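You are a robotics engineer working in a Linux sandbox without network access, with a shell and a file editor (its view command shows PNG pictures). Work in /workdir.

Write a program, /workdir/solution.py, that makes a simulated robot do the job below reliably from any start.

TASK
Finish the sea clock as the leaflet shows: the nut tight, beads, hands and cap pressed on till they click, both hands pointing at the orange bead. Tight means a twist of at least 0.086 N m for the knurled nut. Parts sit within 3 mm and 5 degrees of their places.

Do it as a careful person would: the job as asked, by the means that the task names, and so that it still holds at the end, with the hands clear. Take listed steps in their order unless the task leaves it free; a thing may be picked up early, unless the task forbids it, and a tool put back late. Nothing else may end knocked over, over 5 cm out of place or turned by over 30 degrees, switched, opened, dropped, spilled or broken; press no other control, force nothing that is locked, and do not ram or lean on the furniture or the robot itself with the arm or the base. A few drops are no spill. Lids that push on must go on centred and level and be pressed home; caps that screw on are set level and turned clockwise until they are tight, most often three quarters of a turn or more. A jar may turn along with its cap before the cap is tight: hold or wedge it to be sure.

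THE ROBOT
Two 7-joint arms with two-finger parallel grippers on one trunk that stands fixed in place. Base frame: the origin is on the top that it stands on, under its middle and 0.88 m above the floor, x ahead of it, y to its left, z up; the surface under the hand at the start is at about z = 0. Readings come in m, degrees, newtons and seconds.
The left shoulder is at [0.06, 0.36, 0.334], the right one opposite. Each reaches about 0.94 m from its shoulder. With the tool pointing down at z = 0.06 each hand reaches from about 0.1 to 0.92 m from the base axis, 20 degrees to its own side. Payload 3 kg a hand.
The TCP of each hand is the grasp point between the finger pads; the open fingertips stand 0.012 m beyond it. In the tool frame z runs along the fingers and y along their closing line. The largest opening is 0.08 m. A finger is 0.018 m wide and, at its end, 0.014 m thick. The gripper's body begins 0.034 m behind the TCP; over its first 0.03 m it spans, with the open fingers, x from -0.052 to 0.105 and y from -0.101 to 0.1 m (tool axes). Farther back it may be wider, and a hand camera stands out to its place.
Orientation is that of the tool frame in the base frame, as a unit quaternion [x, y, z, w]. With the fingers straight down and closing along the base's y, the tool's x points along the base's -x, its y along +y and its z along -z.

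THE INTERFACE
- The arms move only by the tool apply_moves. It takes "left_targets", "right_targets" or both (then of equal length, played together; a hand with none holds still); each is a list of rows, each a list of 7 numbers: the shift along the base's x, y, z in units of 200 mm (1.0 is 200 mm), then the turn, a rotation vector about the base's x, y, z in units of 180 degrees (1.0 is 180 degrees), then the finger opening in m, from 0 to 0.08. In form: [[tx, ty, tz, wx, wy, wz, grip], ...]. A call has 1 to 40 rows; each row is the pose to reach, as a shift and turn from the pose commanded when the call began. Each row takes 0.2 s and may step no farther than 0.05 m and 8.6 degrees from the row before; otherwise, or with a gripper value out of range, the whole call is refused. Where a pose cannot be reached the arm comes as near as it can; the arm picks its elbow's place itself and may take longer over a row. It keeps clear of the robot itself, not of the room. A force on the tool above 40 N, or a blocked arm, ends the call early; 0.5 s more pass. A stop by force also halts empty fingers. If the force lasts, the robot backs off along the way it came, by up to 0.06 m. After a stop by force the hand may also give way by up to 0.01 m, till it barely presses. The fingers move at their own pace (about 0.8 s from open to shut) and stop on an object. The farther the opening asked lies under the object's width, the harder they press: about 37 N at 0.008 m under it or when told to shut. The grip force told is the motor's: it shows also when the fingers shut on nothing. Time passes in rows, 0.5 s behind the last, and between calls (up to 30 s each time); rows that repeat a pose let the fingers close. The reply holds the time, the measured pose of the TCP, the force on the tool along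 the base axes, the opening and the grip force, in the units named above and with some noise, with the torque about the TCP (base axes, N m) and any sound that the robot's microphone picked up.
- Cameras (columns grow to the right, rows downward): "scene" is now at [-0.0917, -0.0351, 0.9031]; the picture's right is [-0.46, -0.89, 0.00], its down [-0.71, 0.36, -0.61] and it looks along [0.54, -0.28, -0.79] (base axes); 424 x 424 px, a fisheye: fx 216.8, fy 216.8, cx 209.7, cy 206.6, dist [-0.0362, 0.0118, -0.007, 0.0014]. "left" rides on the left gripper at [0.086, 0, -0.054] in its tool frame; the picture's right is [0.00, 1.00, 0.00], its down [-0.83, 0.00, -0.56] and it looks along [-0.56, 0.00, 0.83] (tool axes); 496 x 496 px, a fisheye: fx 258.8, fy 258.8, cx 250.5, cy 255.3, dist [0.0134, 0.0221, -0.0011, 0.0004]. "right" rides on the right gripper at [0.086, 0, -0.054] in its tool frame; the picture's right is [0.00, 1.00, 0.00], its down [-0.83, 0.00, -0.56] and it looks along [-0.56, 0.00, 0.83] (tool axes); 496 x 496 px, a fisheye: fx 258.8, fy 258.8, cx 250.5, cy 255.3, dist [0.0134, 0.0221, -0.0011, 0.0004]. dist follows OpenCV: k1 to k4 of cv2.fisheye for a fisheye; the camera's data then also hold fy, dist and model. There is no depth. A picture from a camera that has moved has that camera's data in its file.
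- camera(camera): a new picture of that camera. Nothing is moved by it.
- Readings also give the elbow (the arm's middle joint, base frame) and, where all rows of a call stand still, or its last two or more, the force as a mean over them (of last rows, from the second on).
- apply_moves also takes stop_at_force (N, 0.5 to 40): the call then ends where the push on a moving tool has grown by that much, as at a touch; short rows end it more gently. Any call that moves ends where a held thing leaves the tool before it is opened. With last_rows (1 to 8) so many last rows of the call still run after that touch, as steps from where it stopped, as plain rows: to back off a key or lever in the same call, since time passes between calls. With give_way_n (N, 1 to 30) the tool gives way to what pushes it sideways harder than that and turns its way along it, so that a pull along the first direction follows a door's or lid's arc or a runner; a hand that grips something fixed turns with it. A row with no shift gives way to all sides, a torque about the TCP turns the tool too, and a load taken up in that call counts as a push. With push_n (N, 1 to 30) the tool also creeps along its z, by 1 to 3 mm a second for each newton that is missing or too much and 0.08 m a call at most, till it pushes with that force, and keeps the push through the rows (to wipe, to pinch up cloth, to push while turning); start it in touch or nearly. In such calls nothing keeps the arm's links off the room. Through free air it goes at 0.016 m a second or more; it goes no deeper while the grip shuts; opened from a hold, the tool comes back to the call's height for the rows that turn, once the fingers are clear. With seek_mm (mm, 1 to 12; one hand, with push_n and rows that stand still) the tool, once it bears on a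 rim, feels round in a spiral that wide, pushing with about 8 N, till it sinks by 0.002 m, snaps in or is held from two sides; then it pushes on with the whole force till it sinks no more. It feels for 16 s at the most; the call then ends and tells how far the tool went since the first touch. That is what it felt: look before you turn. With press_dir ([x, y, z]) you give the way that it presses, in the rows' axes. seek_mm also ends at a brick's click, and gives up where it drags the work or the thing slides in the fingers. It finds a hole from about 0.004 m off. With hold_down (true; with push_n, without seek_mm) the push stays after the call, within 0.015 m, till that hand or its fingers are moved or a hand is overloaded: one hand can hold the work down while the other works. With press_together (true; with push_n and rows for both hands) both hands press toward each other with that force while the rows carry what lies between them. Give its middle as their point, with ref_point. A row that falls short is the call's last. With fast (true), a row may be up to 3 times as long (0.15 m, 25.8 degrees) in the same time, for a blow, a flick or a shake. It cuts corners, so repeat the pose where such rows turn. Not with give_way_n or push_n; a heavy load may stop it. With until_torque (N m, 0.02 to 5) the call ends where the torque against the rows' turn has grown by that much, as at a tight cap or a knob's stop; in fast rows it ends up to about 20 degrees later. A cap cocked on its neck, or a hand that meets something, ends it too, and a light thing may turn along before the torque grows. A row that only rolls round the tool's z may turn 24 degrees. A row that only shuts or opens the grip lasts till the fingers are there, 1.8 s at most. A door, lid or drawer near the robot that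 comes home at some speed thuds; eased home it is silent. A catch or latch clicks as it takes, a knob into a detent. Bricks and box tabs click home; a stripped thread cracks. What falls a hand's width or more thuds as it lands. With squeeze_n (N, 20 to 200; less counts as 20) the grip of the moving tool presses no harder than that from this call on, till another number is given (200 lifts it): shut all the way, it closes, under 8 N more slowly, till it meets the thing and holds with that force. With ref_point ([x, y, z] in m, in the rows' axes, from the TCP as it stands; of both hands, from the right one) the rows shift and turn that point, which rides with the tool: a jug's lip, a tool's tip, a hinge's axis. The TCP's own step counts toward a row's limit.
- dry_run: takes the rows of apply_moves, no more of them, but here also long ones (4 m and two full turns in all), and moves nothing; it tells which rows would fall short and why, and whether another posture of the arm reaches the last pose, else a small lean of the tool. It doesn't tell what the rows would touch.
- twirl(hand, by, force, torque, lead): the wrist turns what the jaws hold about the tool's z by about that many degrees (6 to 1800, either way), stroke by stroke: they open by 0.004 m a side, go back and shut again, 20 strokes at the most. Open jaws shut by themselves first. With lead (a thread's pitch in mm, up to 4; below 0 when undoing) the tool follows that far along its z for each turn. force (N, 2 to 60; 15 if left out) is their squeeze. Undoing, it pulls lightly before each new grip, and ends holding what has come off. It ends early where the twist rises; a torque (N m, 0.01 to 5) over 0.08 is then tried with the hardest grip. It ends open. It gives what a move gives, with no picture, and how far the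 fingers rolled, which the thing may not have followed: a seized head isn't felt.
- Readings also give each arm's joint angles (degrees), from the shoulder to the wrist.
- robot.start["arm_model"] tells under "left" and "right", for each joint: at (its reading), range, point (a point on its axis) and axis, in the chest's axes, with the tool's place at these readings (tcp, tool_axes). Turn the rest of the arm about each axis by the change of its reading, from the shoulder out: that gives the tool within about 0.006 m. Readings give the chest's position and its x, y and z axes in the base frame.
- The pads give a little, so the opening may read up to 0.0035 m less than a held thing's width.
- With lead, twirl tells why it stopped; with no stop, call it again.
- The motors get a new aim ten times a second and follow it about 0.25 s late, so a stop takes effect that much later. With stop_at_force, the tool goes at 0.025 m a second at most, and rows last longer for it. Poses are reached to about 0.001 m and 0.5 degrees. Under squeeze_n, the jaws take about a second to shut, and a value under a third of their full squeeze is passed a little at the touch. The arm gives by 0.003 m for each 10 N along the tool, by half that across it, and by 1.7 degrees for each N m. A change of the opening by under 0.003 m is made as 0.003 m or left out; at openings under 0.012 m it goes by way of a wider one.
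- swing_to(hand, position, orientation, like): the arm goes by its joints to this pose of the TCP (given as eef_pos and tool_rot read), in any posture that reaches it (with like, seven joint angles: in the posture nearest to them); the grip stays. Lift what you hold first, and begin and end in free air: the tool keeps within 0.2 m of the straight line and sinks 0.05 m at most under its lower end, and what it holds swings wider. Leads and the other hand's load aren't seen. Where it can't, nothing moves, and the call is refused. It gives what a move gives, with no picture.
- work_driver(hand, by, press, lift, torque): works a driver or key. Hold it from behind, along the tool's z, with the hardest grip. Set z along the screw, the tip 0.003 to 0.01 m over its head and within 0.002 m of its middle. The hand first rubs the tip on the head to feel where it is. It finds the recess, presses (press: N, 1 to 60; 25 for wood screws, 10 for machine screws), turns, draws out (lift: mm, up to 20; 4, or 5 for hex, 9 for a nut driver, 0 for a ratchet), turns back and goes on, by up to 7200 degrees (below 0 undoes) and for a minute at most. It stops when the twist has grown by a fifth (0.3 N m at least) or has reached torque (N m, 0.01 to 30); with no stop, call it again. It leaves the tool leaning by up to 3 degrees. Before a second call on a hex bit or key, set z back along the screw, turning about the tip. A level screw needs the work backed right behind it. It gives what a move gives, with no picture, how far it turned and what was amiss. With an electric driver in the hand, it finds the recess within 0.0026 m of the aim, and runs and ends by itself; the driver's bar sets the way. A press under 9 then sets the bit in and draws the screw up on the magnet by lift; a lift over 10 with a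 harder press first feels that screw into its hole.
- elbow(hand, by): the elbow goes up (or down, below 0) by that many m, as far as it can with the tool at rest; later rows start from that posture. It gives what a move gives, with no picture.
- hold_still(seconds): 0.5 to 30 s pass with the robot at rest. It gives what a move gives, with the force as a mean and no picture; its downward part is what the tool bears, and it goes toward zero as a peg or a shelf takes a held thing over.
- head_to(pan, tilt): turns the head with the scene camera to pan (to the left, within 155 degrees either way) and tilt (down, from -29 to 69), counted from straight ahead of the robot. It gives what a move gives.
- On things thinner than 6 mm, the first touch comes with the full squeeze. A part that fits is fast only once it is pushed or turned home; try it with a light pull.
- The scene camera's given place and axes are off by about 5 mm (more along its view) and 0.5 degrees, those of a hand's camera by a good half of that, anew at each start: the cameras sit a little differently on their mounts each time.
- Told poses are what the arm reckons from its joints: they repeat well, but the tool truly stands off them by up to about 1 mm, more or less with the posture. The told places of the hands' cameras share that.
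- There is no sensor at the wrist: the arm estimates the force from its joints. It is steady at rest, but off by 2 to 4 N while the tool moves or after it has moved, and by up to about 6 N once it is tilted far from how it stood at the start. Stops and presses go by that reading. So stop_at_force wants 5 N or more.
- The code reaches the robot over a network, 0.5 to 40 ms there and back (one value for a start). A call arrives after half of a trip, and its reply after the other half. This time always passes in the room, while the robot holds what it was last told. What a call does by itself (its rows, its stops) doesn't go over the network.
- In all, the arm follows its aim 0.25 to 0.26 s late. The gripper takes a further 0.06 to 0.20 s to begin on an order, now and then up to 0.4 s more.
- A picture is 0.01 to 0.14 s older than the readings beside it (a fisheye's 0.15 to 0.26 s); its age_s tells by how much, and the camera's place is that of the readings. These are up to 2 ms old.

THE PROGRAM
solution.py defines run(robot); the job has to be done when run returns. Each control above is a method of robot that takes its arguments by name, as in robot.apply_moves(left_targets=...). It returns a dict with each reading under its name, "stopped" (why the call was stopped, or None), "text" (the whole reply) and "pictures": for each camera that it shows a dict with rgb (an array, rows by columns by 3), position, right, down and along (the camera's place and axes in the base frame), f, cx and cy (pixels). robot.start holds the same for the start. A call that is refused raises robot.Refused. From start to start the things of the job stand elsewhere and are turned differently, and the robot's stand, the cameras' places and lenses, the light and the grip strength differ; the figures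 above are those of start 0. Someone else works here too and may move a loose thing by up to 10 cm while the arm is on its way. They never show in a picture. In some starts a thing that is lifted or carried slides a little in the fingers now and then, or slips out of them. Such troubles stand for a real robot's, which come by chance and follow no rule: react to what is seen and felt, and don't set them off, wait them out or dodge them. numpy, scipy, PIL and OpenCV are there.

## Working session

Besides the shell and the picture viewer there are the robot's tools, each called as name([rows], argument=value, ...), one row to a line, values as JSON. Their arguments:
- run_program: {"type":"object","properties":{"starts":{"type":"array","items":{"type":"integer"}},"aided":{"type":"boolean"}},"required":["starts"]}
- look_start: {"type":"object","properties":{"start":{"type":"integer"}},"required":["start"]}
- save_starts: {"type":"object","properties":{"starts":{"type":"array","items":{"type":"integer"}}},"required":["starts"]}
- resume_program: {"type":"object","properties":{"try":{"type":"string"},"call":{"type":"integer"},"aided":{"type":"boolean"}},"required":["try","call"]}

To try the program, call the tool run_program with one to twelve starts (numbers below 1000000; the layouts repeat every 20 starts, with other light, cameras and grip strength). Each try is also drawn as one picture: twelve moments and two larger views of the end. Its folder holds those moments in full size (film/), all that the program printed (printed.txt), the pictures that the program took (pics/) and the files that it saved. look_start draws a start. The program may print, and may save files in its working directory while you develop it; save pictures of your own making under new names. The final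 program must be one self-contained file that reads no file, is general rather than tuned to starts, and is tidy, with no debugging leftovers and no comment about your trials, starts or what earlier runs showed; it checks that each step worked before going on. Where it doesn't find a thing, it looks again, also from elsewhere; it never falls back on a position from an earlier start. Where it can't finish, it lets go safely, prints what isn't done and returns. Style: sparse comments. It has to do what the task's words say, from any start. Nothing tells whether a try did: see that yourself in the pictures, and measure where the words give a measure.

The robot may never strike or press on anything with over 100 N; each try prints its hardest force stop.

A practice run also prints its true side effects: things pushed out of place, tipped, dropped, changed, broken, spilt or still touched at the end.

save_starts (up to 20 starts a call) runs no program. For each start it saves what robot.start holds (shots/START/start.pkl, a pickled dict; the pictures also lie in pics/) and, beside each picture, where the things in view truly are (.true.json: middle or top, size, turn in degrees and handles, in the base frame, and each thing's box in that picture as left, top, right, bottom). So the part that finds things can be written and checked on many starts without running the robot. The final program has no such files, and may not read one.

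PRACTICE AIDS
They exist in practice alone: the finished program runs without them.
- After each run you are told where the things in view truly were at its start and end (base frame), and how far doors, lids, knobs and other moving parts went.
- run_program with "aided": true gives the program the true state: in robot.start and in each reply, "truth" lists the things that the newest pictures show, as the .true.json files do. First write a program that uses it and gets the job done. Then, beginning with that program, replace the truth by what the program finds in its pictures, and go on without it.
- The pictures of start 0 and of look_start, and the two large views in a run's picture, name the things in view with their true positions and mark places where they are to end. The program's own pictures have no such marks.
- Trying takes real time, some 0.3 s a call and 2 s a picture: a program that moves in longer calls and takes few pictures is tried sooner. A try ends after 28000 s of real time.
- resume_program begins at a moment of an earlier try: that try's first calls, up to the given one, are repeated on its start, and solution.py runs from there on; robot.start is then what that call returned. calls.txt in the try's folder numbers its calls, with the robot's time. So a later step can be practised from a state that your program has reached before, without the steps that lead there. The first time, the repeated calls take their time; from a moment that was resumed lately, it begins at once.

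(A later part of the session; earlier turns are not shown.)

View /tmp/m.png

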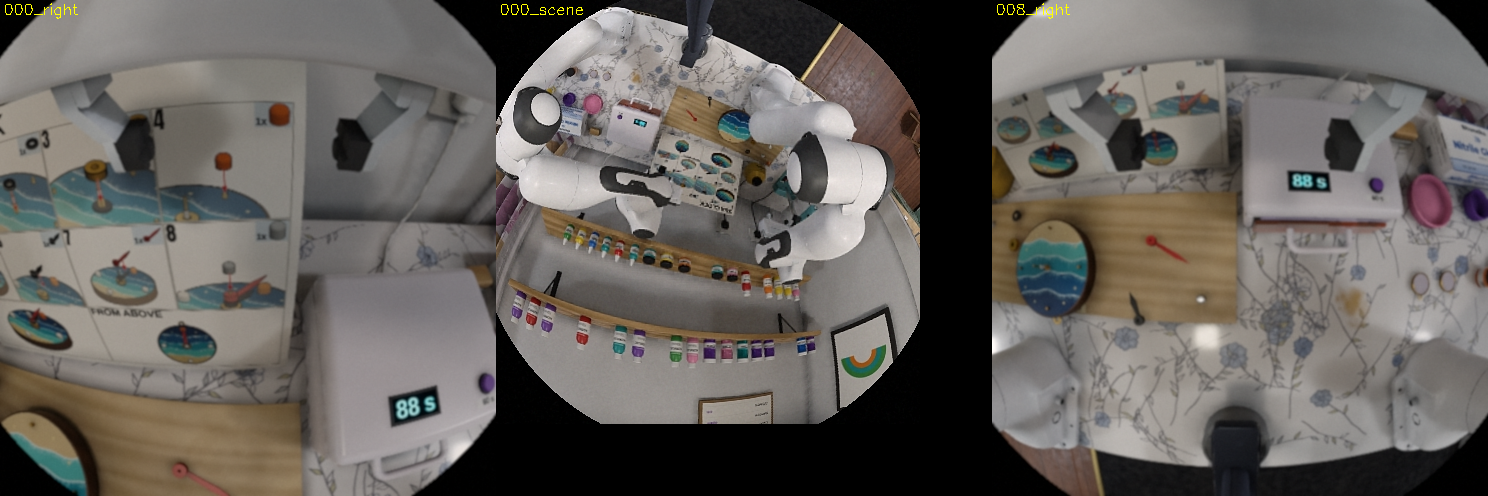

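```bash
cd /workdir && ls src dev runs | head -120 && wc -l src/*.py dev/*.py && cat src/a_head.py src/b_view.py src/c_chain.py
```

```text
dev:
ba1.py
base.py
ex1.py
ex10.py
ex11.py
ex12.py
ex13.py
ex14.py
ex15.py
ex16.py
ex2.py
ex3.py
ex4.py
ex5.py
ex6.py
ex7.py
ex8.py
ex9.py
fix0_left.npy
fix0_right.npy
kin.py
lib.py
mont.py
spy.py
vis.py
xarm.py
xops.py
xops2.py

runs:
002_start1
003_start0
004_start0
005_start0
006_start2
007_start0
008_start0
009_start0
010_start0
011_start0
012_start0
013_start0
014_start0
015_start13
016_start13
017_start13
018_start13
019_start5
020_start5
021_start8
022_start0
022_start1
022_start10
022_start11
022_start4
022_start6

src:
a_head.py
b_view.py
c_chain.py
d_clock.py
e_room.py
m_arm.py
   54 src/a_head.py
   50 src/b_view.py
   44 src/c_chain.py
   94 src/d_clock.py
  101 src/e_room.py
  124 src/m_arm.py
   44 dev/ba1.py
   50 dev/base.py
   24 dev/ex1.py
   42 dev/ex10.py
   12 dev/ex11.py
   22 dev/ex12.py
   21 dev/ex13.py
   50 dev/ex14.py
   28 dev/ex15.py
   72 dev/ex16.py
   21 dev/ex2.py
    6 dev/ex3.py
   25 dev/ex4.py
   24 dev/ex5.py
   27 dev/ex6.py
   22 dev/ex7.py
   21 dev/ex8.py
   24 dev/ex9.py
   29 dev/kin.py
   35 dev/lib.py
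   17 dev/mont.py
   36 dev/spy.py
   45 dev/vis.py
   46 dev/xarm.py
   22 dev/xops.py
   20 dev/xops2.py
 1252 total
"""Finishes the sea clock: washer, nut, four hour beads, both hands and the cap."""
import time
from collections import namedtuple

import cv2
import numpy as np
from scipy import ndimage
from scipy.optimize import least_squares
from scipy.spatial.transform import Rotation

UP = np.array([0.0, 0.0, 1.0])
DOWN = np.diag([-1.0, 1.0, -1.0])
Pose = namedtuple('Pose', 'p yaw pitch', defaults=(0.0, 0.0))


class Failed(Exception):
    """A step cannot be finished."""


class Setback(Exception):
    """An attempt went wrong and may be repeated."""


def turn(axis, degrees):
    return cv2.Rodrigues(np.asarray(axis, float) * np.radians(degrees))[0]


def rotvec(R):
    return Rotation.from_matrix(R).as_rotvec(degrees=True)


def attitude(yaw, pitch=0.0):
    """Fingers down; at yaw 0 the camera is on the robot's side, and pitch raises it."""
    return turn(UP, yaw) @ turn([0, 1, 0], pitch) @ DOWN


def heading(degrees):
    return np.array([np.cos(np.radians(degrees)), np.sin(np.radians(degrees)), 0.0])


def bearing(v):
    return float(np.degrees(np.arctan2(v[1], v[0])))


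def wrap(degrees, period=360.0):
    return (degrees + period / 2) % period - period / 2


def at_height(p, z):
    return np.array([p[0], p[1], z])


def flat_distance(a, b):
    return float(np.hypot(a[0] - b[0], a[1] - b[1]))


class View:
    """A fisheye picture and its camera's pose, corrected by what is known of the mount."""

    def __init__(self, picture, mount):
        self.rgb = np.asarray(picture['rgb'], np.float32)
        U, _, Vt = np.linalg.svd(np.column_stack([picture['right'], picture['down'], picture['along']]))
        self.told_R, self.told_eye = U @ Vt, np.array(picture['position'], float)
        self.f = np.array([picture['f'], picture['fy']])
        self.centre = np.array([picture['cx'], picture['cy']])
        self.dist = np.array(picture['dist'])
        self.correct(mount)

    def correct(self, mount):
        self.eye = self.told_eye + self.told_R @ mount[:3]
        self.R = self.told_R @ cv2.Rodrigues(np.array(mount[3:]))[0]

    def bend(self, t):
        k, s = self.dist, t * t
        return t * (1 + s * (k[0] + s * (k[1] + s * (k[2] + s * k[3]))))

    def project(self, points):
        q = (np.asarray(points) - self.eye) @ self.R
        r = np.hypot(q[..., 0], q[..., 1]) + 1e-12
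        return q[..., :2] * (self.bend(np.arctan2(r, q[..., 2])) / r)[..., None] * self.f + self.centre

    def ray(self, pixels):
        m = (np.asarray(pixels, float) - self.centre) / self.f
        d = np.linalg.norm(m, axis=-1) + 1e-12
        t = d.copy()
        for _ in range(12):
            t += d - self.bend(t)
        return np.concatenate([m * (np.sin(t) / d)[..., None], np.cos(t)[..., None]], -1) @ self.R.T

    def on_plane(self, pixels, z):
        d = self.ray(pixels)
        return self.eye + d * ((z - self.eye[2]) / d[..., 2])[..., None]

    def sample(self, points, image=None):
        px = self.project(points).astype(np.float32)
        px = px.reshape(-1, px.shape[-2], 2)
        out = cv2.remap(self.rgb if image is None else image, px, None, cv2.INTER_LINEAR)
        return out.reshape(np.shape(points)[:-1] + out.shape[2:])


def grid(centre, half_x, half_y, step):
    """Points of a level patch; rows run along x and columns along y."""
    x, y = (np.arange(-round(h / step), round(h / step) + 1) * step for h in (half_x, half_y))
    return np.stack(np.broadcast_arrays(centre[0] + x[:, None], centre[1] + y[None, :], centre[2]), -1)


class Chain:
    """Kinematics of one arm, from the robot's own arm model."""

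    def __init__(self, start, hand):
        model, chest = start['arm_model'][hand], np.array(start['chest position'])
        self.at = np.array(model['at'])
        self.low, self.high = np.array(model['range']).T
        self.points = np.array(model['point']) + chest
        self.axes = np.array([a / np.linalg.norm(a) for a in np.array(model['axis'])])
        self.tcp = np.array(model['tcp']) + chest
        self.tool = np.array(model['tool_axes']).T
        self.shoulder = self.points[0]
        self.sense = np.sign(self.axes[0][2])

    def forward(self, q):
        R, t, points, axes = np.eye(3), np.zeros(3), [], []
        for p, a, d in zip(self.points, self.axes, q - self.at):
            points.append(R @ p + t)
            axes.append(R @ a)
            Q = turn(a, d)
            t, R = t + R @ (p - Q @ p), R @ Q
        return R @ self.tcp + t, R @ self.tool, np.array(points), np.array(axes)

    def inverse(self, p, yaw, pitch=0.0):
        """Joint angles with the elbow up, or None."""
        R = attitude(yaw, pitch)
        out = p - 0.21 * R[:, 2] - self.shoulder
        swing, far = bearing(out), np.hypot(out[0], out[1])
        middle = (self.low[6] + self.high[6]) / 2
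        roll = middle + wrap(self.sense * (swing - yaw) - middle)
        q = np.array([self.sense * swing, 150 * far - 58, 0, 195 - 130 * far, 0, 45, roll])
        rest, keep = q.copy(), np.diag([0.004, 0, 0.02, 0, 0.006, 0, 0])
        for step in range(40):
            tcp, tool, points, axes = self.forward(q)
            miss = np.r_[p - tcp, 0.3 * cv2.Rodrigues(R @ tool.T)[0].ravel()]
            if step > 8 and np.abs(miss).max() < 2e-4:
                return q
            J = np.vstack([np.cross(axes, tcp - points).T, 0.3 * axes.T])
            pull = keep @ keep * (step < 8)
            dq = np.linalg.solve(J.T @ J + pull + 1e-4 * np.eye(7), J.T @ miss - pull @ np.radians(q - rest))
            q = np.clip(q + np.clip(np.degrees(dq), -20, 20), self.low + 1.5, self.high - 1.5)
        return None
```

```bash
cd /workdir && cat src/d_clock.py src/e_room.py
```

```text
FACE_Z, FACE_RADIUS, DOT_RADIUS, PIN_RADIUS = 0.0353, 0.081, 0.0645, 0.066
DOT_HOURS = (1, 2, 4, 5, 7, 8, 10, 11)


class Clock:
    """The middle of the face and the bearing of twelve o'clock."""

    def __init__(self, centre, noon):
        self.centre, self.noon = np.array(centre, float), noon

    def at(self, hour, radius):
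        return self.centre + radius * heading(self.noon - 30 * hour)


def coolness(rgb):
    return (rgb[..., 1] + rgb[..., 2] - 2 * rgb[..., 0]) / (rgb.sum(-1) + 30)


def spot_clock(view):
    """The rough place of the clock, by its sea and its strip of sand."""
    step = 0.003
    points = grid([0.27, view.eye[1], FACE_Z], 0.24, 0.6, step)
    sea = np.clip((coolness(view.sample(points)) - 0.05) / 0.25, 0, 1).astype(np.float32)
    near = grid([0, 0, 0], 0.096, 0.096, step)
    r = np.linalg.norm(near, axis=-1)
    best = (0.0, None)
    for noon in range(0, 360, 10):
        water = (r < FACE_RADIUS - 0.003) & (near @ heading(noon) > -0.043)
        dry = ~water & (r < 0.096)
        score = cv2.matchTemplate(sea, (water / water.sum() - dry / dry.sum()).astype(np.float32), cv2.TM_CCORR)
        i, j = np.unravel_index(score.argmax(), score.shape)
        if score[i, j] > best[0]:
            best = (score[i, j], Clock(points[i + len(near) // 2, j + len(near) // 2], noon))
    return best[1] if best[0] > 0.5 else None


def find_dots(view, clock, reach, twist):
    """(hour, pixel) of each painted dot that shows, searched round a guess of the clock's place."""
    step = 0.0004
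    points = grid(clock.centre, 0.075 + reach, 0.075 + reach, step)
    red = np.sqrt(view.sample(points)[..., 0] + 10)
    core, fine = cv2.GaussianBlur(red, (0, 0), 2.0), cv2.GaussianBlur(red, (0, 0), 1.2)
    ring = np.zeros((21, 21), np.uint8)
    cv2.circle(ring, (10, 10), 9, 1)
    rise = np.clip(core - cv2.dilate(core, ring), 0, 1.5)
    wide, n, mid = cv2.GaussianBlur(rise, (0, 0), 2.0), round(reach / step), len(points) // 2
    best = (-1.0, None)
    for noon in clock.noon + np.arange(-twist, twist + 0.1, 0.5):
        cells = np.array([mid + np.round(DOT_RADIUS / step * heading(noon - 30 * h)[:2]) for h in DOT_HOURS], int)
        score = sum(wide[i - n:i + n + 1, j - n:j + n + 1] for i, j in cells)
        if score.max() > best[0]:
            best = (score.max(), cells + np.unravel_index(score.argmax(), score.shape) - n)
    dots = []
    offsets = np.stack(np.mgrid[-11:12, -11:12], -1)
    distance = np.linalg.norm(offsets, axis=-1)
    for hour, (i, j) in zip(DOT_HOURS, best[1]):
        local = rise[i - 6:i + 7, j - 6:j + 7]
        if local.max() < 0.3:
            continue
        i, j = np.array([i, j]) + np.unravel_index(local.argmax(), local.shape) - 6
        patch = fine[i - 11:i + 12, j - 11:j + 12] ** 2
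        floor = np.median(patch[distance > 8.5])
        weight = np.clip((patch - floor) / (patch[11, 11] - floor) - 0.35, 0, 0.4) * (distance < 8.5)
        shift = (weight[..., None] * offsets).sum((0, 1)) / weight.sum()
        dots.append((hour, view.project(points[i, j] + np.r_[shift * step, 0])))
    return dots


def fit_clock(sightings, clock, mount=None):
    """Fits the clock, and the camera's mount if one is given, to (view, dots) pairs."""
    def unpack(x):
        return Clock([x[0], x[1], x[3] if mount is not None else clock.centre[2]], np.degrees(x[2]))

    def misses(x):
        out = []
        for view, dots in sightings:
            if mount is not None:
                view.correct(x[4:])
            places = np.array([unpack(x).at(hour, DOT_RADIUS) for hour, _ in dots])
            out.append((view.project(places) - [pixel for _, pixel in dots]).ravel() / 0.3)
        if mount is not None:
            out.append(np.r_[(x[3] - FACE_Z) / 0.001, x[4:7] / 0.005, x[7:] / 0.008])
        return np.concatenate(out)

    x = np.r_[clock.centre[:2], np.radians(clock.noon)]
    if mount is not None:
        x = np.r_[x, clock.centre[2], mount]
    for loss in ('soft_l1', 'cauchy'):
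        x = least_squares(misses, x, loss=loss, f_scale=1.5, x_scale=0.001).x
    count = sum(len(dots) for _, dots in sightings)
    pixels = 0.3 * np.linalg.norm(misses(x)[:2 * count].reshape(-1, 2), axis=1)
    return unpack(x), x[4:], pixels


BOARD_Z, BOARD_HALF = 0.009, np.array([0.1, 0.29])

# Room left to the things round the board, in its axes: x from, x to, y from, y to, height, rise along x.
SURROUNDINGS = np.array([
    [0.105, 1.0, -0.30, 0.19, 0.01, 1.45],
    [0.108, 1.0, 0.165, 0.305, 0.073, 0.0],
    [0.135, 1.0, 0.195, 0.275, 0.1, 0.0],
    [-0.03, 1.0, 0.375, 1.0, 0.07, 0.0],
    [0.02, 1.0, 0.41, 1.0, 0.4, 0.0],
    [-0.13, 0.0, 0.41, 1.0, 0.03, 0.0],
    [0.035, 1.0, -1.0, -0.295, 0.105, 0.0],
    [-0.005, 1.0, -1.0, -0.35, 0.05, 0.0],
    [0.21, 1.0, -1.0, 1.0, 1.0, 0.0],
])


def warmth(rgb):
    return (rgb[..., 0] - rgb[..., 2]) / (rgb[..., 0] + rgb[..., 2] + 20)


class Board:
    def __init__(self, centre, yaw):
        self.centre, self.yaw, self.axes = at_height(centre, 0), yaw, turn(UP, yaw)

    def local(self, points):
        return (points - self.centre) @ self.axes

    def at(self, x, y, z=BOARD_Z):
        return self.centre + self.axes @ [x, y, z]

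    def inset(self, points):
        """How far inside the board's edge the points lie."""
        return (BOARD_HALF - np.abs(self.local(points)[..., :2])).min(-1)


def find_board(view, clock):
    """Fits the board's outline to the edge between wood and cloth."""
    warm = cv2.GaussianBlur(warmth(view.rgb), (0, 0), 0.8)
    along = np.linspace(-0.96, 0.96, 60)
    rim = np.concatenate([np.c_[np.full(60, s), along, np.zeros(60)] for s in (-1, 1)]
                         + [np.c_[along[::2], np.full(30, s), np.zeros(30)] for s in (-1, 1)])
    outward = np.trunc(rim)
    rim = rim * np.r_[BOARD_HALF, 0] + BOARD_Z * UP

    def contrast(x, gap):
        board = Board(x, x[2])
        inner, outer = (view.sample(board.centre + (rim + s * gap * outward) @ board.axes.T, warm) for s in (-1, 1))
        return np.clip(inner - outer, 0, 0.25).mean()

    guesses = [np.array([clock.centre[0] + dx, clock.centre[1] + dy, 0.0])
               for dx in np.arange(-0.1, 0.13, 0.012) for dy in np.arange(-0.12, 0.12, 0.012)]
    x = max(guesses, key=lambda x: contrast(x, 0.014))
    for gap in (0.014, 0.008, 0.004, 0.002, 0.0015):
        steps = np.stack(np.mgrid[-2:3, -2:3, -2:3], -1).reshape(-1, 3) * [gap / 3, gap / 3, gap * 100]
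        x = max(x + steps, key=lambda x: contrast(x, gap))
    return Board(x, x[2]) if contrast(x, 0.005) > 0.06 else None


def block(x, y, z, step):
    """Points that fill a box."""
    spans = [np.linspace(a, b, int(np.ceil(abs(b - a) / step)) + 1) for a, b in (x, y, z)]
    return np.stack(np.meshgrid(*spans), -1).reshape(-1, 3)


BODY = np.concatenate([
    block((-0.024, 0.024), (-0.103, 0.103), (-0.036, -0.036), 0.012),
    block((-0.032, 0.032), (-0.103, 0.103), (-0.1, -0.06), 0.035),
    block((-0.052, -0.02), (-0.017, 0.017), (-0.07, -0.034), 0.018),
    block((0.03, 0.105), (-0.016, 0.016), (-0.07, -0.034), 0.018),
    [r * heading(a) + [0, 0, z] for a in range(0, 360, 30) for r, z in ((0.05, -0.11), (0.088, -0.15), (0.088, -0.25))],
])


def fingers(opening):
    pad = block((-0.009, 0.009), (0, 0.014), (0.012, -0.012), 0.005)
    knuckle = block((-0.011, 0.011), (0.014, 0.034), (-0.016, -0.03), 0.011)
    one = np.concatenate([pad, knuckle]) + [0, opening / 2, 0]
    return np.concatenate([one, one * [1, -1, 1]])


class Room:
    """What a hand has to keep clear of; posts are upright cylinders (x, y, radius, top)."""

    def __init__(self, board, posts):
        self.board, self.posts = board, np.array(posts)
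        slab = [[-BOARD_HALF[0], BOARD_HALF[0], -BOARD_HALF[1], BOARD_HALF[1], BOARD_Z, 0], [-9, 9, -9, 9, 0, 0]]
        self.boxes = np.concatenate([SURROUNDINGS, slab])

    def gap(self, points):
        x, y, z = self.board.local(points).T[:, :, None]
        x0, x1, y0, y1, top, rise = self.boxes.T
        aside = np.maximum(np.maximum(x0 - x, x - x1), np.maximum(y0 - y, y - y1))
        boxes = np.maximum(aside, (z - top - rise * (x - x0)) / np.hypot(1, rise))
        aside = np.linalg.norm(points[:, None, :2] - self.posts[:, :2], axis=-1) - self.posts[:, 2]
        return min(boxes.min(), np.maximum(aside, z - self.posts[:, 3]).min())

    def gaps(self, p, R, opening):
        """The least distances of the fingers and of the rest of the hand from anything."""
        return self.gap(p + fingers(opening) @ R.T), self.gap(p + BODY @ R.T)
```

```bash
cd /workdir && cat src/m_arm.py dev/spy.py dev/ex16.py dev/lib.py
```

```text
TRAVEL_Z = 0.115
EYE = np.array([0.086, 0.0, -0.054])


class Arm:
    """One arm with its gripper and camera."""

    def __init__(self, robot, hand):
        self.robot, self.hand, self.chain = robot, hand, Chain(robot.start, hand)
        self.mount, self.calibrated, self.holding, self.heard = np.zeros(6), False, False, ''
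        self.read(robot.start)
        self.aim, self.aim_R, self.grip = self.pos, self.R, min(self.width, 0.08)
        self.rest = Pose(at_height(self.chain.shoulder + [0.24, 0, 0], 0.62))

    def read(self, reply):
        self.pos, self.q, self.force, self.torque = (
            np.array(reply[f'{self.hand}_{key}']) for key in ('eef_pos', 'joint angles', 'force', 'ft_torque'))
        self.R = Rotation.from_quat(reply[f'{self.hand}_tool_rot']).as_matrix()
        self.width = reply[f'{self.hand}_grip_width']
        self.heard += ''.join(line for line in reply['text'].splitlines() if line.startswith('heard'))

    def arrive(self, reply, p, R):
        self.read(reply)
        self.aim, self.aim_R = (self.pos, self.R) if reply['stopped'] else (p, R)
        if self.holding and self.width < 0.008:
            self.holding = False
            raise Setback('it slipped out of the fingers')
        return reply['stopped']

    def swing(self, p, R, q):
        try:
            reply = self.robot.swing_to(hand=self.hand, position=p.tolist(), like=q.tolist(),
                                        orientation=Rotation.from_matrix(R).as_quat().tolist())
        except self.robot.Refused:
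            return False
        return not self.arrive(reply, p, R)

    def rows(self, p, roll=0.0, step=0.02, rate=20.0):
        n = int(max(1, np.ceil(np.linalg.norm(p - self.aim) / step), np.ceil(abs(roll) / rate)))
        whole = np.r_[(p - self.aim) / 0.2, 0, 0, roll / 180]
        return [(whole * k / n).tolist() + [self.grip] for k in range(1, n + 1)]

    def move(self, p, roll=0.0, step=0.02, rate=20.0, hold=0, **options):
        """Goes straight to p, rolling about the upright; tells why it stopped, if it did."""
        rows = self.rows(p, roll, step, rate)
        reply = self.robot.apply_moves(**{f'{self.hand}_targets': rows + rows[-1:] * hold}, **options)
        return self.arrive(reply, p, turn(UP, roll) @ self.aim_R)

    def lift(self, z, **options):
        return self.move(at_height(self.aim, z), **options)

    def reaches(self, p):
        reply = self.robot.dry_run(**{f'{self.hand}_targets': self.rows(p)})
        return 'every row is in reach' in reply['text']

    def open(self, width):
        self.grip, self.holding = width, False
        self.move(self.aim)

    def shut(self, squeeze):
        self.grip = 0.0
        self.move(self.aim, squeeze_n=squeeze)
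        self.holding = self.width > 0.008
        return self.holding

    def look(self):
        time.sleep(0.3)
        return View(self.robot.camera(camera=self.hand)['pictures'][self.hand], self.mount)

    def route(self, pose, room):
        """Joint angles that lead to the pose with the hand clear of the room, or None."""
        def clear(a, b):
            steps = np.linspace(a, b, 2 + int(np.abs(b - a).max() / 6))[1:]
            return all(min(room.gaps(*self.chain.forward(q)[:2], self.width)) > 0.012 for q in steps)

        def above(p, z):
            out = at_height(room.board.at(0, np.clip(room.board.local(p)[1], -0.2, 0.2)), z) - self.chain.shoulder
            return self.chain.shoulder + out * np.r_[[max(1, 0.34 / np.hypot(*out[:2]))] * 2, 1]

        goal = self.chain.inverse(*pose)
        if goal is None or clear(self.q, goal):
            return goal if goal is None else [goal]
        for z in (0.15, 0.22, 0.33, 0.46):
            first = self.chain.inverse(above(self.pos, z), bearing(self.R[:, 1]) - 90)
            last = self.chain.inverse(above(pose.p, z), pose.yaw)
            for stops in ([first], [last], [first, last]):
                if all(q is not None for q in stops) and all(map(clear, [self.q] + stops, stops + [goal])):
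                    return stops + [goal]
        return None

    def travel(self, pose, room):
        """Rises clear of the work and swings to the pose; tells whether it got there."""
        if self.aim[2] < TRAVEL_Z - 0.001:
            self.lift(TRAVEL_Z, step=0.012)
        stops = self.route(pose, room)
        for goal in stops or []:
            far = np.linalg.norm(self.chain.forward(goal)[0] - self.pos)
            for q in np.linspace(self.q, goal, 2 + int(far / 0.25))[1:]:
                p, R = self.chain.forward(q)[:2]
                if np.allclose(q, stops[-1]):
                    p, R = pose.p, attitude(pose.yaw, pose.pitch)
                if not self.swing(p, R, q):
                    return False
        return stops is not None

    def look_at(self, p, room, aside=(0.0, 0.0, 0.0)):
        """A picture of p, taken as nearly as can be from straight above p + aside, or None."""
        now, choices = bearing(self.R[:, 1]) - 90, []
        inward = at_height(room.board.at(0, np.clip(room.board.local(p)[1], -0.18, 0.18)) - p - aside, 0)
        inward /= np.linalg.norm(inward) + 0.01
        for pull in (0.0, 0.02, 0.04, 0.07, 0.1):
            for yaw in range(0, 360, 15):
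                for pitch in (0, 20):
                    R = attitude(yaw, pitch)
                    tcp = at_height(p + aside + pull * inward - R @ EYE, TRAVEL_Z)
                    x, y, z = (p - tcp) @ R - EYE
                    if -0.85 < x / z < 0.15 and abs(y / z) < 0.8:
                        choices.append((pull + abs(wrap(yaw - now)) / 2e4 + pitch / 4e3, Pose(tcp, yaw, pitch)))
        for _, pose in sorted(choices, key=lambda choice: choice[0]):
            if min(room.gaps(pose.p, attitude(pose.yaw, pose.pitch), self.width)) > 0.016 and self.travel(pose, room):
                return self.look()
        return None


import pickle
LOG, TAG = [], ['']
class Spy:
    """Logs every call; development only."""
    def __init__(s, robot):
        s.robot, s.start, s.Refused, s.n, s.state = robot, robot.start, robot.Refused, 0, robot.start
        s.truth = robot.start.get('truth')
    def __getattr__(s, name):
        def call(**kw):
            hand = kw.get('hand') or kw.get('camera') or ('left' if 'left_targets' in kw else 'right')
            try: r = getattr(s.robot, name)(**kw)
            except s.Refused as e:
                s.n += 1; print('   #%d' % s.n, name, hand[0], 'REFUSED', e, np.round(kw.get('position', []), 3)); raise
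            s.n += 1
            if r.get('truth'): s.truth = r['truth']
            if name == 'camera':
                v = dict(r['pictures'][hand]); v.update(hand=hand, tag=TAG[0], truth=r.get('truth'), n=s.n)
                v['state'] = {k: x for k, x in s.state.items() if k not in ('pictures', 'truth', 'arm_model')}
                LOG.append(v); print('   #%d' % s.n, 'camera', hand[0], len(LOG) - 1, TAG[0])
            elif name == 'dry_run':
                if 'every row' not in r['text']: print('   #%d' % s.n, 'dry', r['text'][:200].replace('\n', ' | '))
            else:
                s.state = r
                keep = [l[:110] for l in r['text'].split('\n') if not l.startswith(('left_', 'right_', 'chest', 'head', 'left j', 'right j', 't:', 'stops so far'))]
                R = Rotation.from_quat(r[hand + '_tool_rot']).as_matrix()
                opts = {k: v for k, v in kw.items() if k not in ('hand', 'position', 'orientation', 'like', 'left_targets', 'right_targets')}
                print('   #%d' % s.n, name[:5], hand[0], 't%.0f' % r['t'], np.round(np.array(r[hand + '_eef_pos']) * 1000, 1).tolist(), 'yaw %.1f pitch %.1f' % (bearing(R[:, 1]) - 90, np.degrees(np.arcsin(R[2, 0]))),
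                      'F', r[hand + '_force'], 'Tz', r[hand + '_ft_torque'][2], 'w %.1f' % (1000 * r[hand + '_grip_width']), opts or '', keep or '')
            return r
        return call
def things(r, name=None):
    t = r['things'] if isinstance(r, dict) else r
    return [x for x in t if name is None or x['name'] == name]
def dump(): pickle.dump(LOG, open('views.pkl', 'wb'))
NAMES = ('washer', 'knurled nut', 'orange hour bead', 'white hour bead', 'short hand', 'long hand', 'spindle cap')
def calib(A, clock, room):
    pics = []
    s = A.chain.sense; c = at_height(clock.centre, 0)
    az = bearing(c - A.chain.shoulder)
    for yaw, pitch, z, off in ((-60, 0, .115, 0), (-15, 30, .13, 0.02), (20, 0, .115, 0), (60, 30, .13, 0.02), (100, 0, .115, 0), (180, 0, .115, 0)):
        yaw = az + s * yaw
        TAG[0] = 'calib'
        if A.travel(Pose(c + [0, 0, z] + off * heading(yaw), yaw, pitch), room): pics.append(A.look())
        else: print('calib pose skipped', yaw, pitch)
    for reach, twist in ((0.012, 12), (0.006, 4), (0.002, 1.5)):
        sight = [(v, find_dots(v, clock, reach, twist)) for v in pics]
        sight = [x for x in sight if len(x[1]) >= 2]
        clock, A.mount, e = fit_clock(sight, clock, A.mount)
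    print('MOUNT', A.hand, np.round(clock.centre * 1000, 2), round(clock.noon, 2), np.round(A.mount[:3] * 1000, 2), np.round(np.degrees(A.mount[3:]), 2), len(e), np.round(np.median(e), 2))
    META[A.hand] = A.mount; META['clock_' + A.hand] = (clock.centre, clock.noon)
    return clock
META = {}
def run(robot):
    robot = Spy(robot)
    L, R = Arm(robot, 'left'), Arm(robot, 'right')
    try:
        for A in (L, R):
            A.move(A.aim + [-0.03, 0, 0.06]); A.move(np.array([0.3, A.aim[1], A.aim[2] + 0.04]), step=0.03)
        q = L.chain.inverse(*L.rest); L.swing(L.rest.p, attitude(0), q)
        p = np.array([0.3, 0, 0.3]); R.swing(p, attitude(0, 25), R.chain.inverse(p, 0, 25))
        TAG[0] = 'survey'; v = R.look(); clock = spot_clock(v); board = find_board(v, clock)
        room = Room(board, [[0.06, 0.36, 0.085, 0.4], [0.06, -0.36, 0.085, 0.4], [0, 0, 0.05, 1], [*clock.centre[:2], 0.083, 0.047], [*clock.centre[:2], 0.008, 0.08]])
        clock = calib(R, clock, room)
        v.correct(R.mount); board = room.board = find_board(v, clock); META['board'] = (board.centre, board.yaw)
        print('board', board.centre, board.yaw, things(robot.truth, 'clock making board'))
        known = {}
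        def note():
            for t in things(robot.truth) + things(robot.start['truth']):
                if t['name'] in NAMES: known[(t['name'], tuple(t['centre']))] = t
        def row(A, ys):
            for y in ys:
                TAG[0] = 'row'
                if A.travel(Pose(board.at(0.03, y, 0.135), 0, 15), room): A.look(); note()
                else: print('row skipped', y)
        def closeups(A, parts):
            for t in parts:
                c = np.array(t['centre']); az = bearing(c - A.chain.shoulder)
                odd = t['tilt'] != 0 or t['foot_top_z'][0] < 0.008
                if 'hand' in t['name']: c = c - heading(t['yaw'] + 90) * (t['size'][1] / 2 - 0.008)
                TAG[0] = t['name'] + ' top'
                if A.look_at(c, room) is None: print('no view')
                if odd:
                    for d in (az + 180 + 50, az + 180 - 50):
                        TAG[0] = t['name'] + ' side'
                        if A.look_at(c, room, 0.075 * heading(d)) is None: print('no view')
                if odd:
                    for dy in (0, 35, 70, -35, -70, 105, 140, 170):
                        yaw = az + dy * A.chain.sense; low = at_height(c, 0.062)
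                        if min(room.gaps(low, attitude(yaw), 0.08)) < 0.005 or A.chain.inverse(low, yaw) is None: continue
                        if not A.travel(Pose(at_height(c, TRAVEL_Z), yaw), room): continue
                        TAG[0] = t['name'] + ' above'; A.look()
                        if A.reaches(low): A.move(low); TAG[0] = t['name'] + ' near'; A.look()
                        break
        def chosen(side):
            ts = sorted([t for t in known.values() if board.local(np.array(t['centre']))[1] * side > 0], key=lambda t: t['centre'][1])
            return [t for k, t in enumerate(ts) if t['tilt'] != 0 or t['foot_top_z'][0] < 0.008 or board.inset(np.array(t['centre'])) < 0.014 or (k + int(clock.noon)) % 3 == 0]
        row(R, (-0.16, -0.06, 0.06, 0.16, 0.25))
        if board.centre[1] < 0.15: closeups(R, chosen(1))
        print('rest', R.travel(R.rest, room))
        p = Pose(np.array([0.3, 0.2, 0.45]))
        print('up', L.travel(p, room))
        if board.centre[1] < 0.15: calib(L, clock, room)
        row(L, (-0.06, -0.16, -0.25) if board.centre[1] < 0.15 else (0.06, 0.16, 0.25))
        closeups(L, chosen(-1) if board.centre[1] < 0.15 else chosen(1))
    finally:
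        LOG.append(dict(tag='meta', **META)); dump()
import glob, pickle, sys, os, time
for f in sorted(glob.glob('/workdir/src/[a-y]_*.py')): exec(compile(open(f).read(), f, 'exec'))
np.set_printoptions(suppress=True, precision=4, linewidth=200)
def save(n, im): cv2.imwrite(n, cv2.cvtColor(np.clip(im,0,255).astype(np.uint8), cv2.COLOR_RGB2BGR) if im.ndim == 3 else np.clip(im,0,255).astype(np.uint8))
def tile(ims, cols):
    h=max(i.shape[0] for i in ims); w=max(i.shape[1] for i in ims)
    rows=(len(ims)+cols-1)//cols
    M=np.zeros((rows*h,cols*w,3),np.uint8)
    for k,i in enumerate(ims):
        if i.ndim==2: i=np.dstack([i]*3)
        M[(k//cols)*h:(k//cols)*h+i.shape[0],(k%cols)*w:(k%cols)*w+i.shape[1]]=np.clip(i,0,255)
    return M
def label(im, t, col=(255,255,0)):
    im=np.ascontiguousarray(np.clip(im,0,255).astype(np.uint8))
    if im.ndim==2: im=np.dstack([im]*3)
    cv2.putText(im,str(t),(2,12),cv2.FONT_HERSHEY_SIMPLEX,0.4,col,1); return im
def load(run): return pickle.load(open(glob.glob(f'/workdir/runs/{run}*/views.pkl')[0],'rb'))
def truth(v):
    t=v['truth']; return t['things'] if isinstance(t,dict) else t
def views(run):
    L=load(run); meta=L[-1]; out=[]
    for p in L[:-1]:
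        v=View(p,meta.get(p['hand'],np.zeros(6))); v.tag=p['tag']; v.pic=p; v.hand=p['hand']; out.append(v)
    return out,meta
def start_truth(s):
    import json
    seen={}
    for cam in ('scene','left','right'):
        for t in json.load(open(f'/workdir/shots/{s%20}/pics/000_{cam}.true.json'))['things']:
            if any(k in t['name'] for k in ('washer','nut',' hand','cap','bead')) and 'centre' in t: seen[(t['name'],tuple(t['centre']))]=t
    return list(seen.values())
def crop(v,p,n=70,zoom=3.5):
    c=v.project(np.array(p,float))
    if not (0<c[0]<496 and 0<c[1]<496): return None
    return cv2.resize(cv2.getRectSubPix(v.rgb,(n,n),tuple(map(float,c)))[::-1,::-1],None,fx=zoom,fy=zoom,interpolation=cv2.INTER_CUBIC)
```

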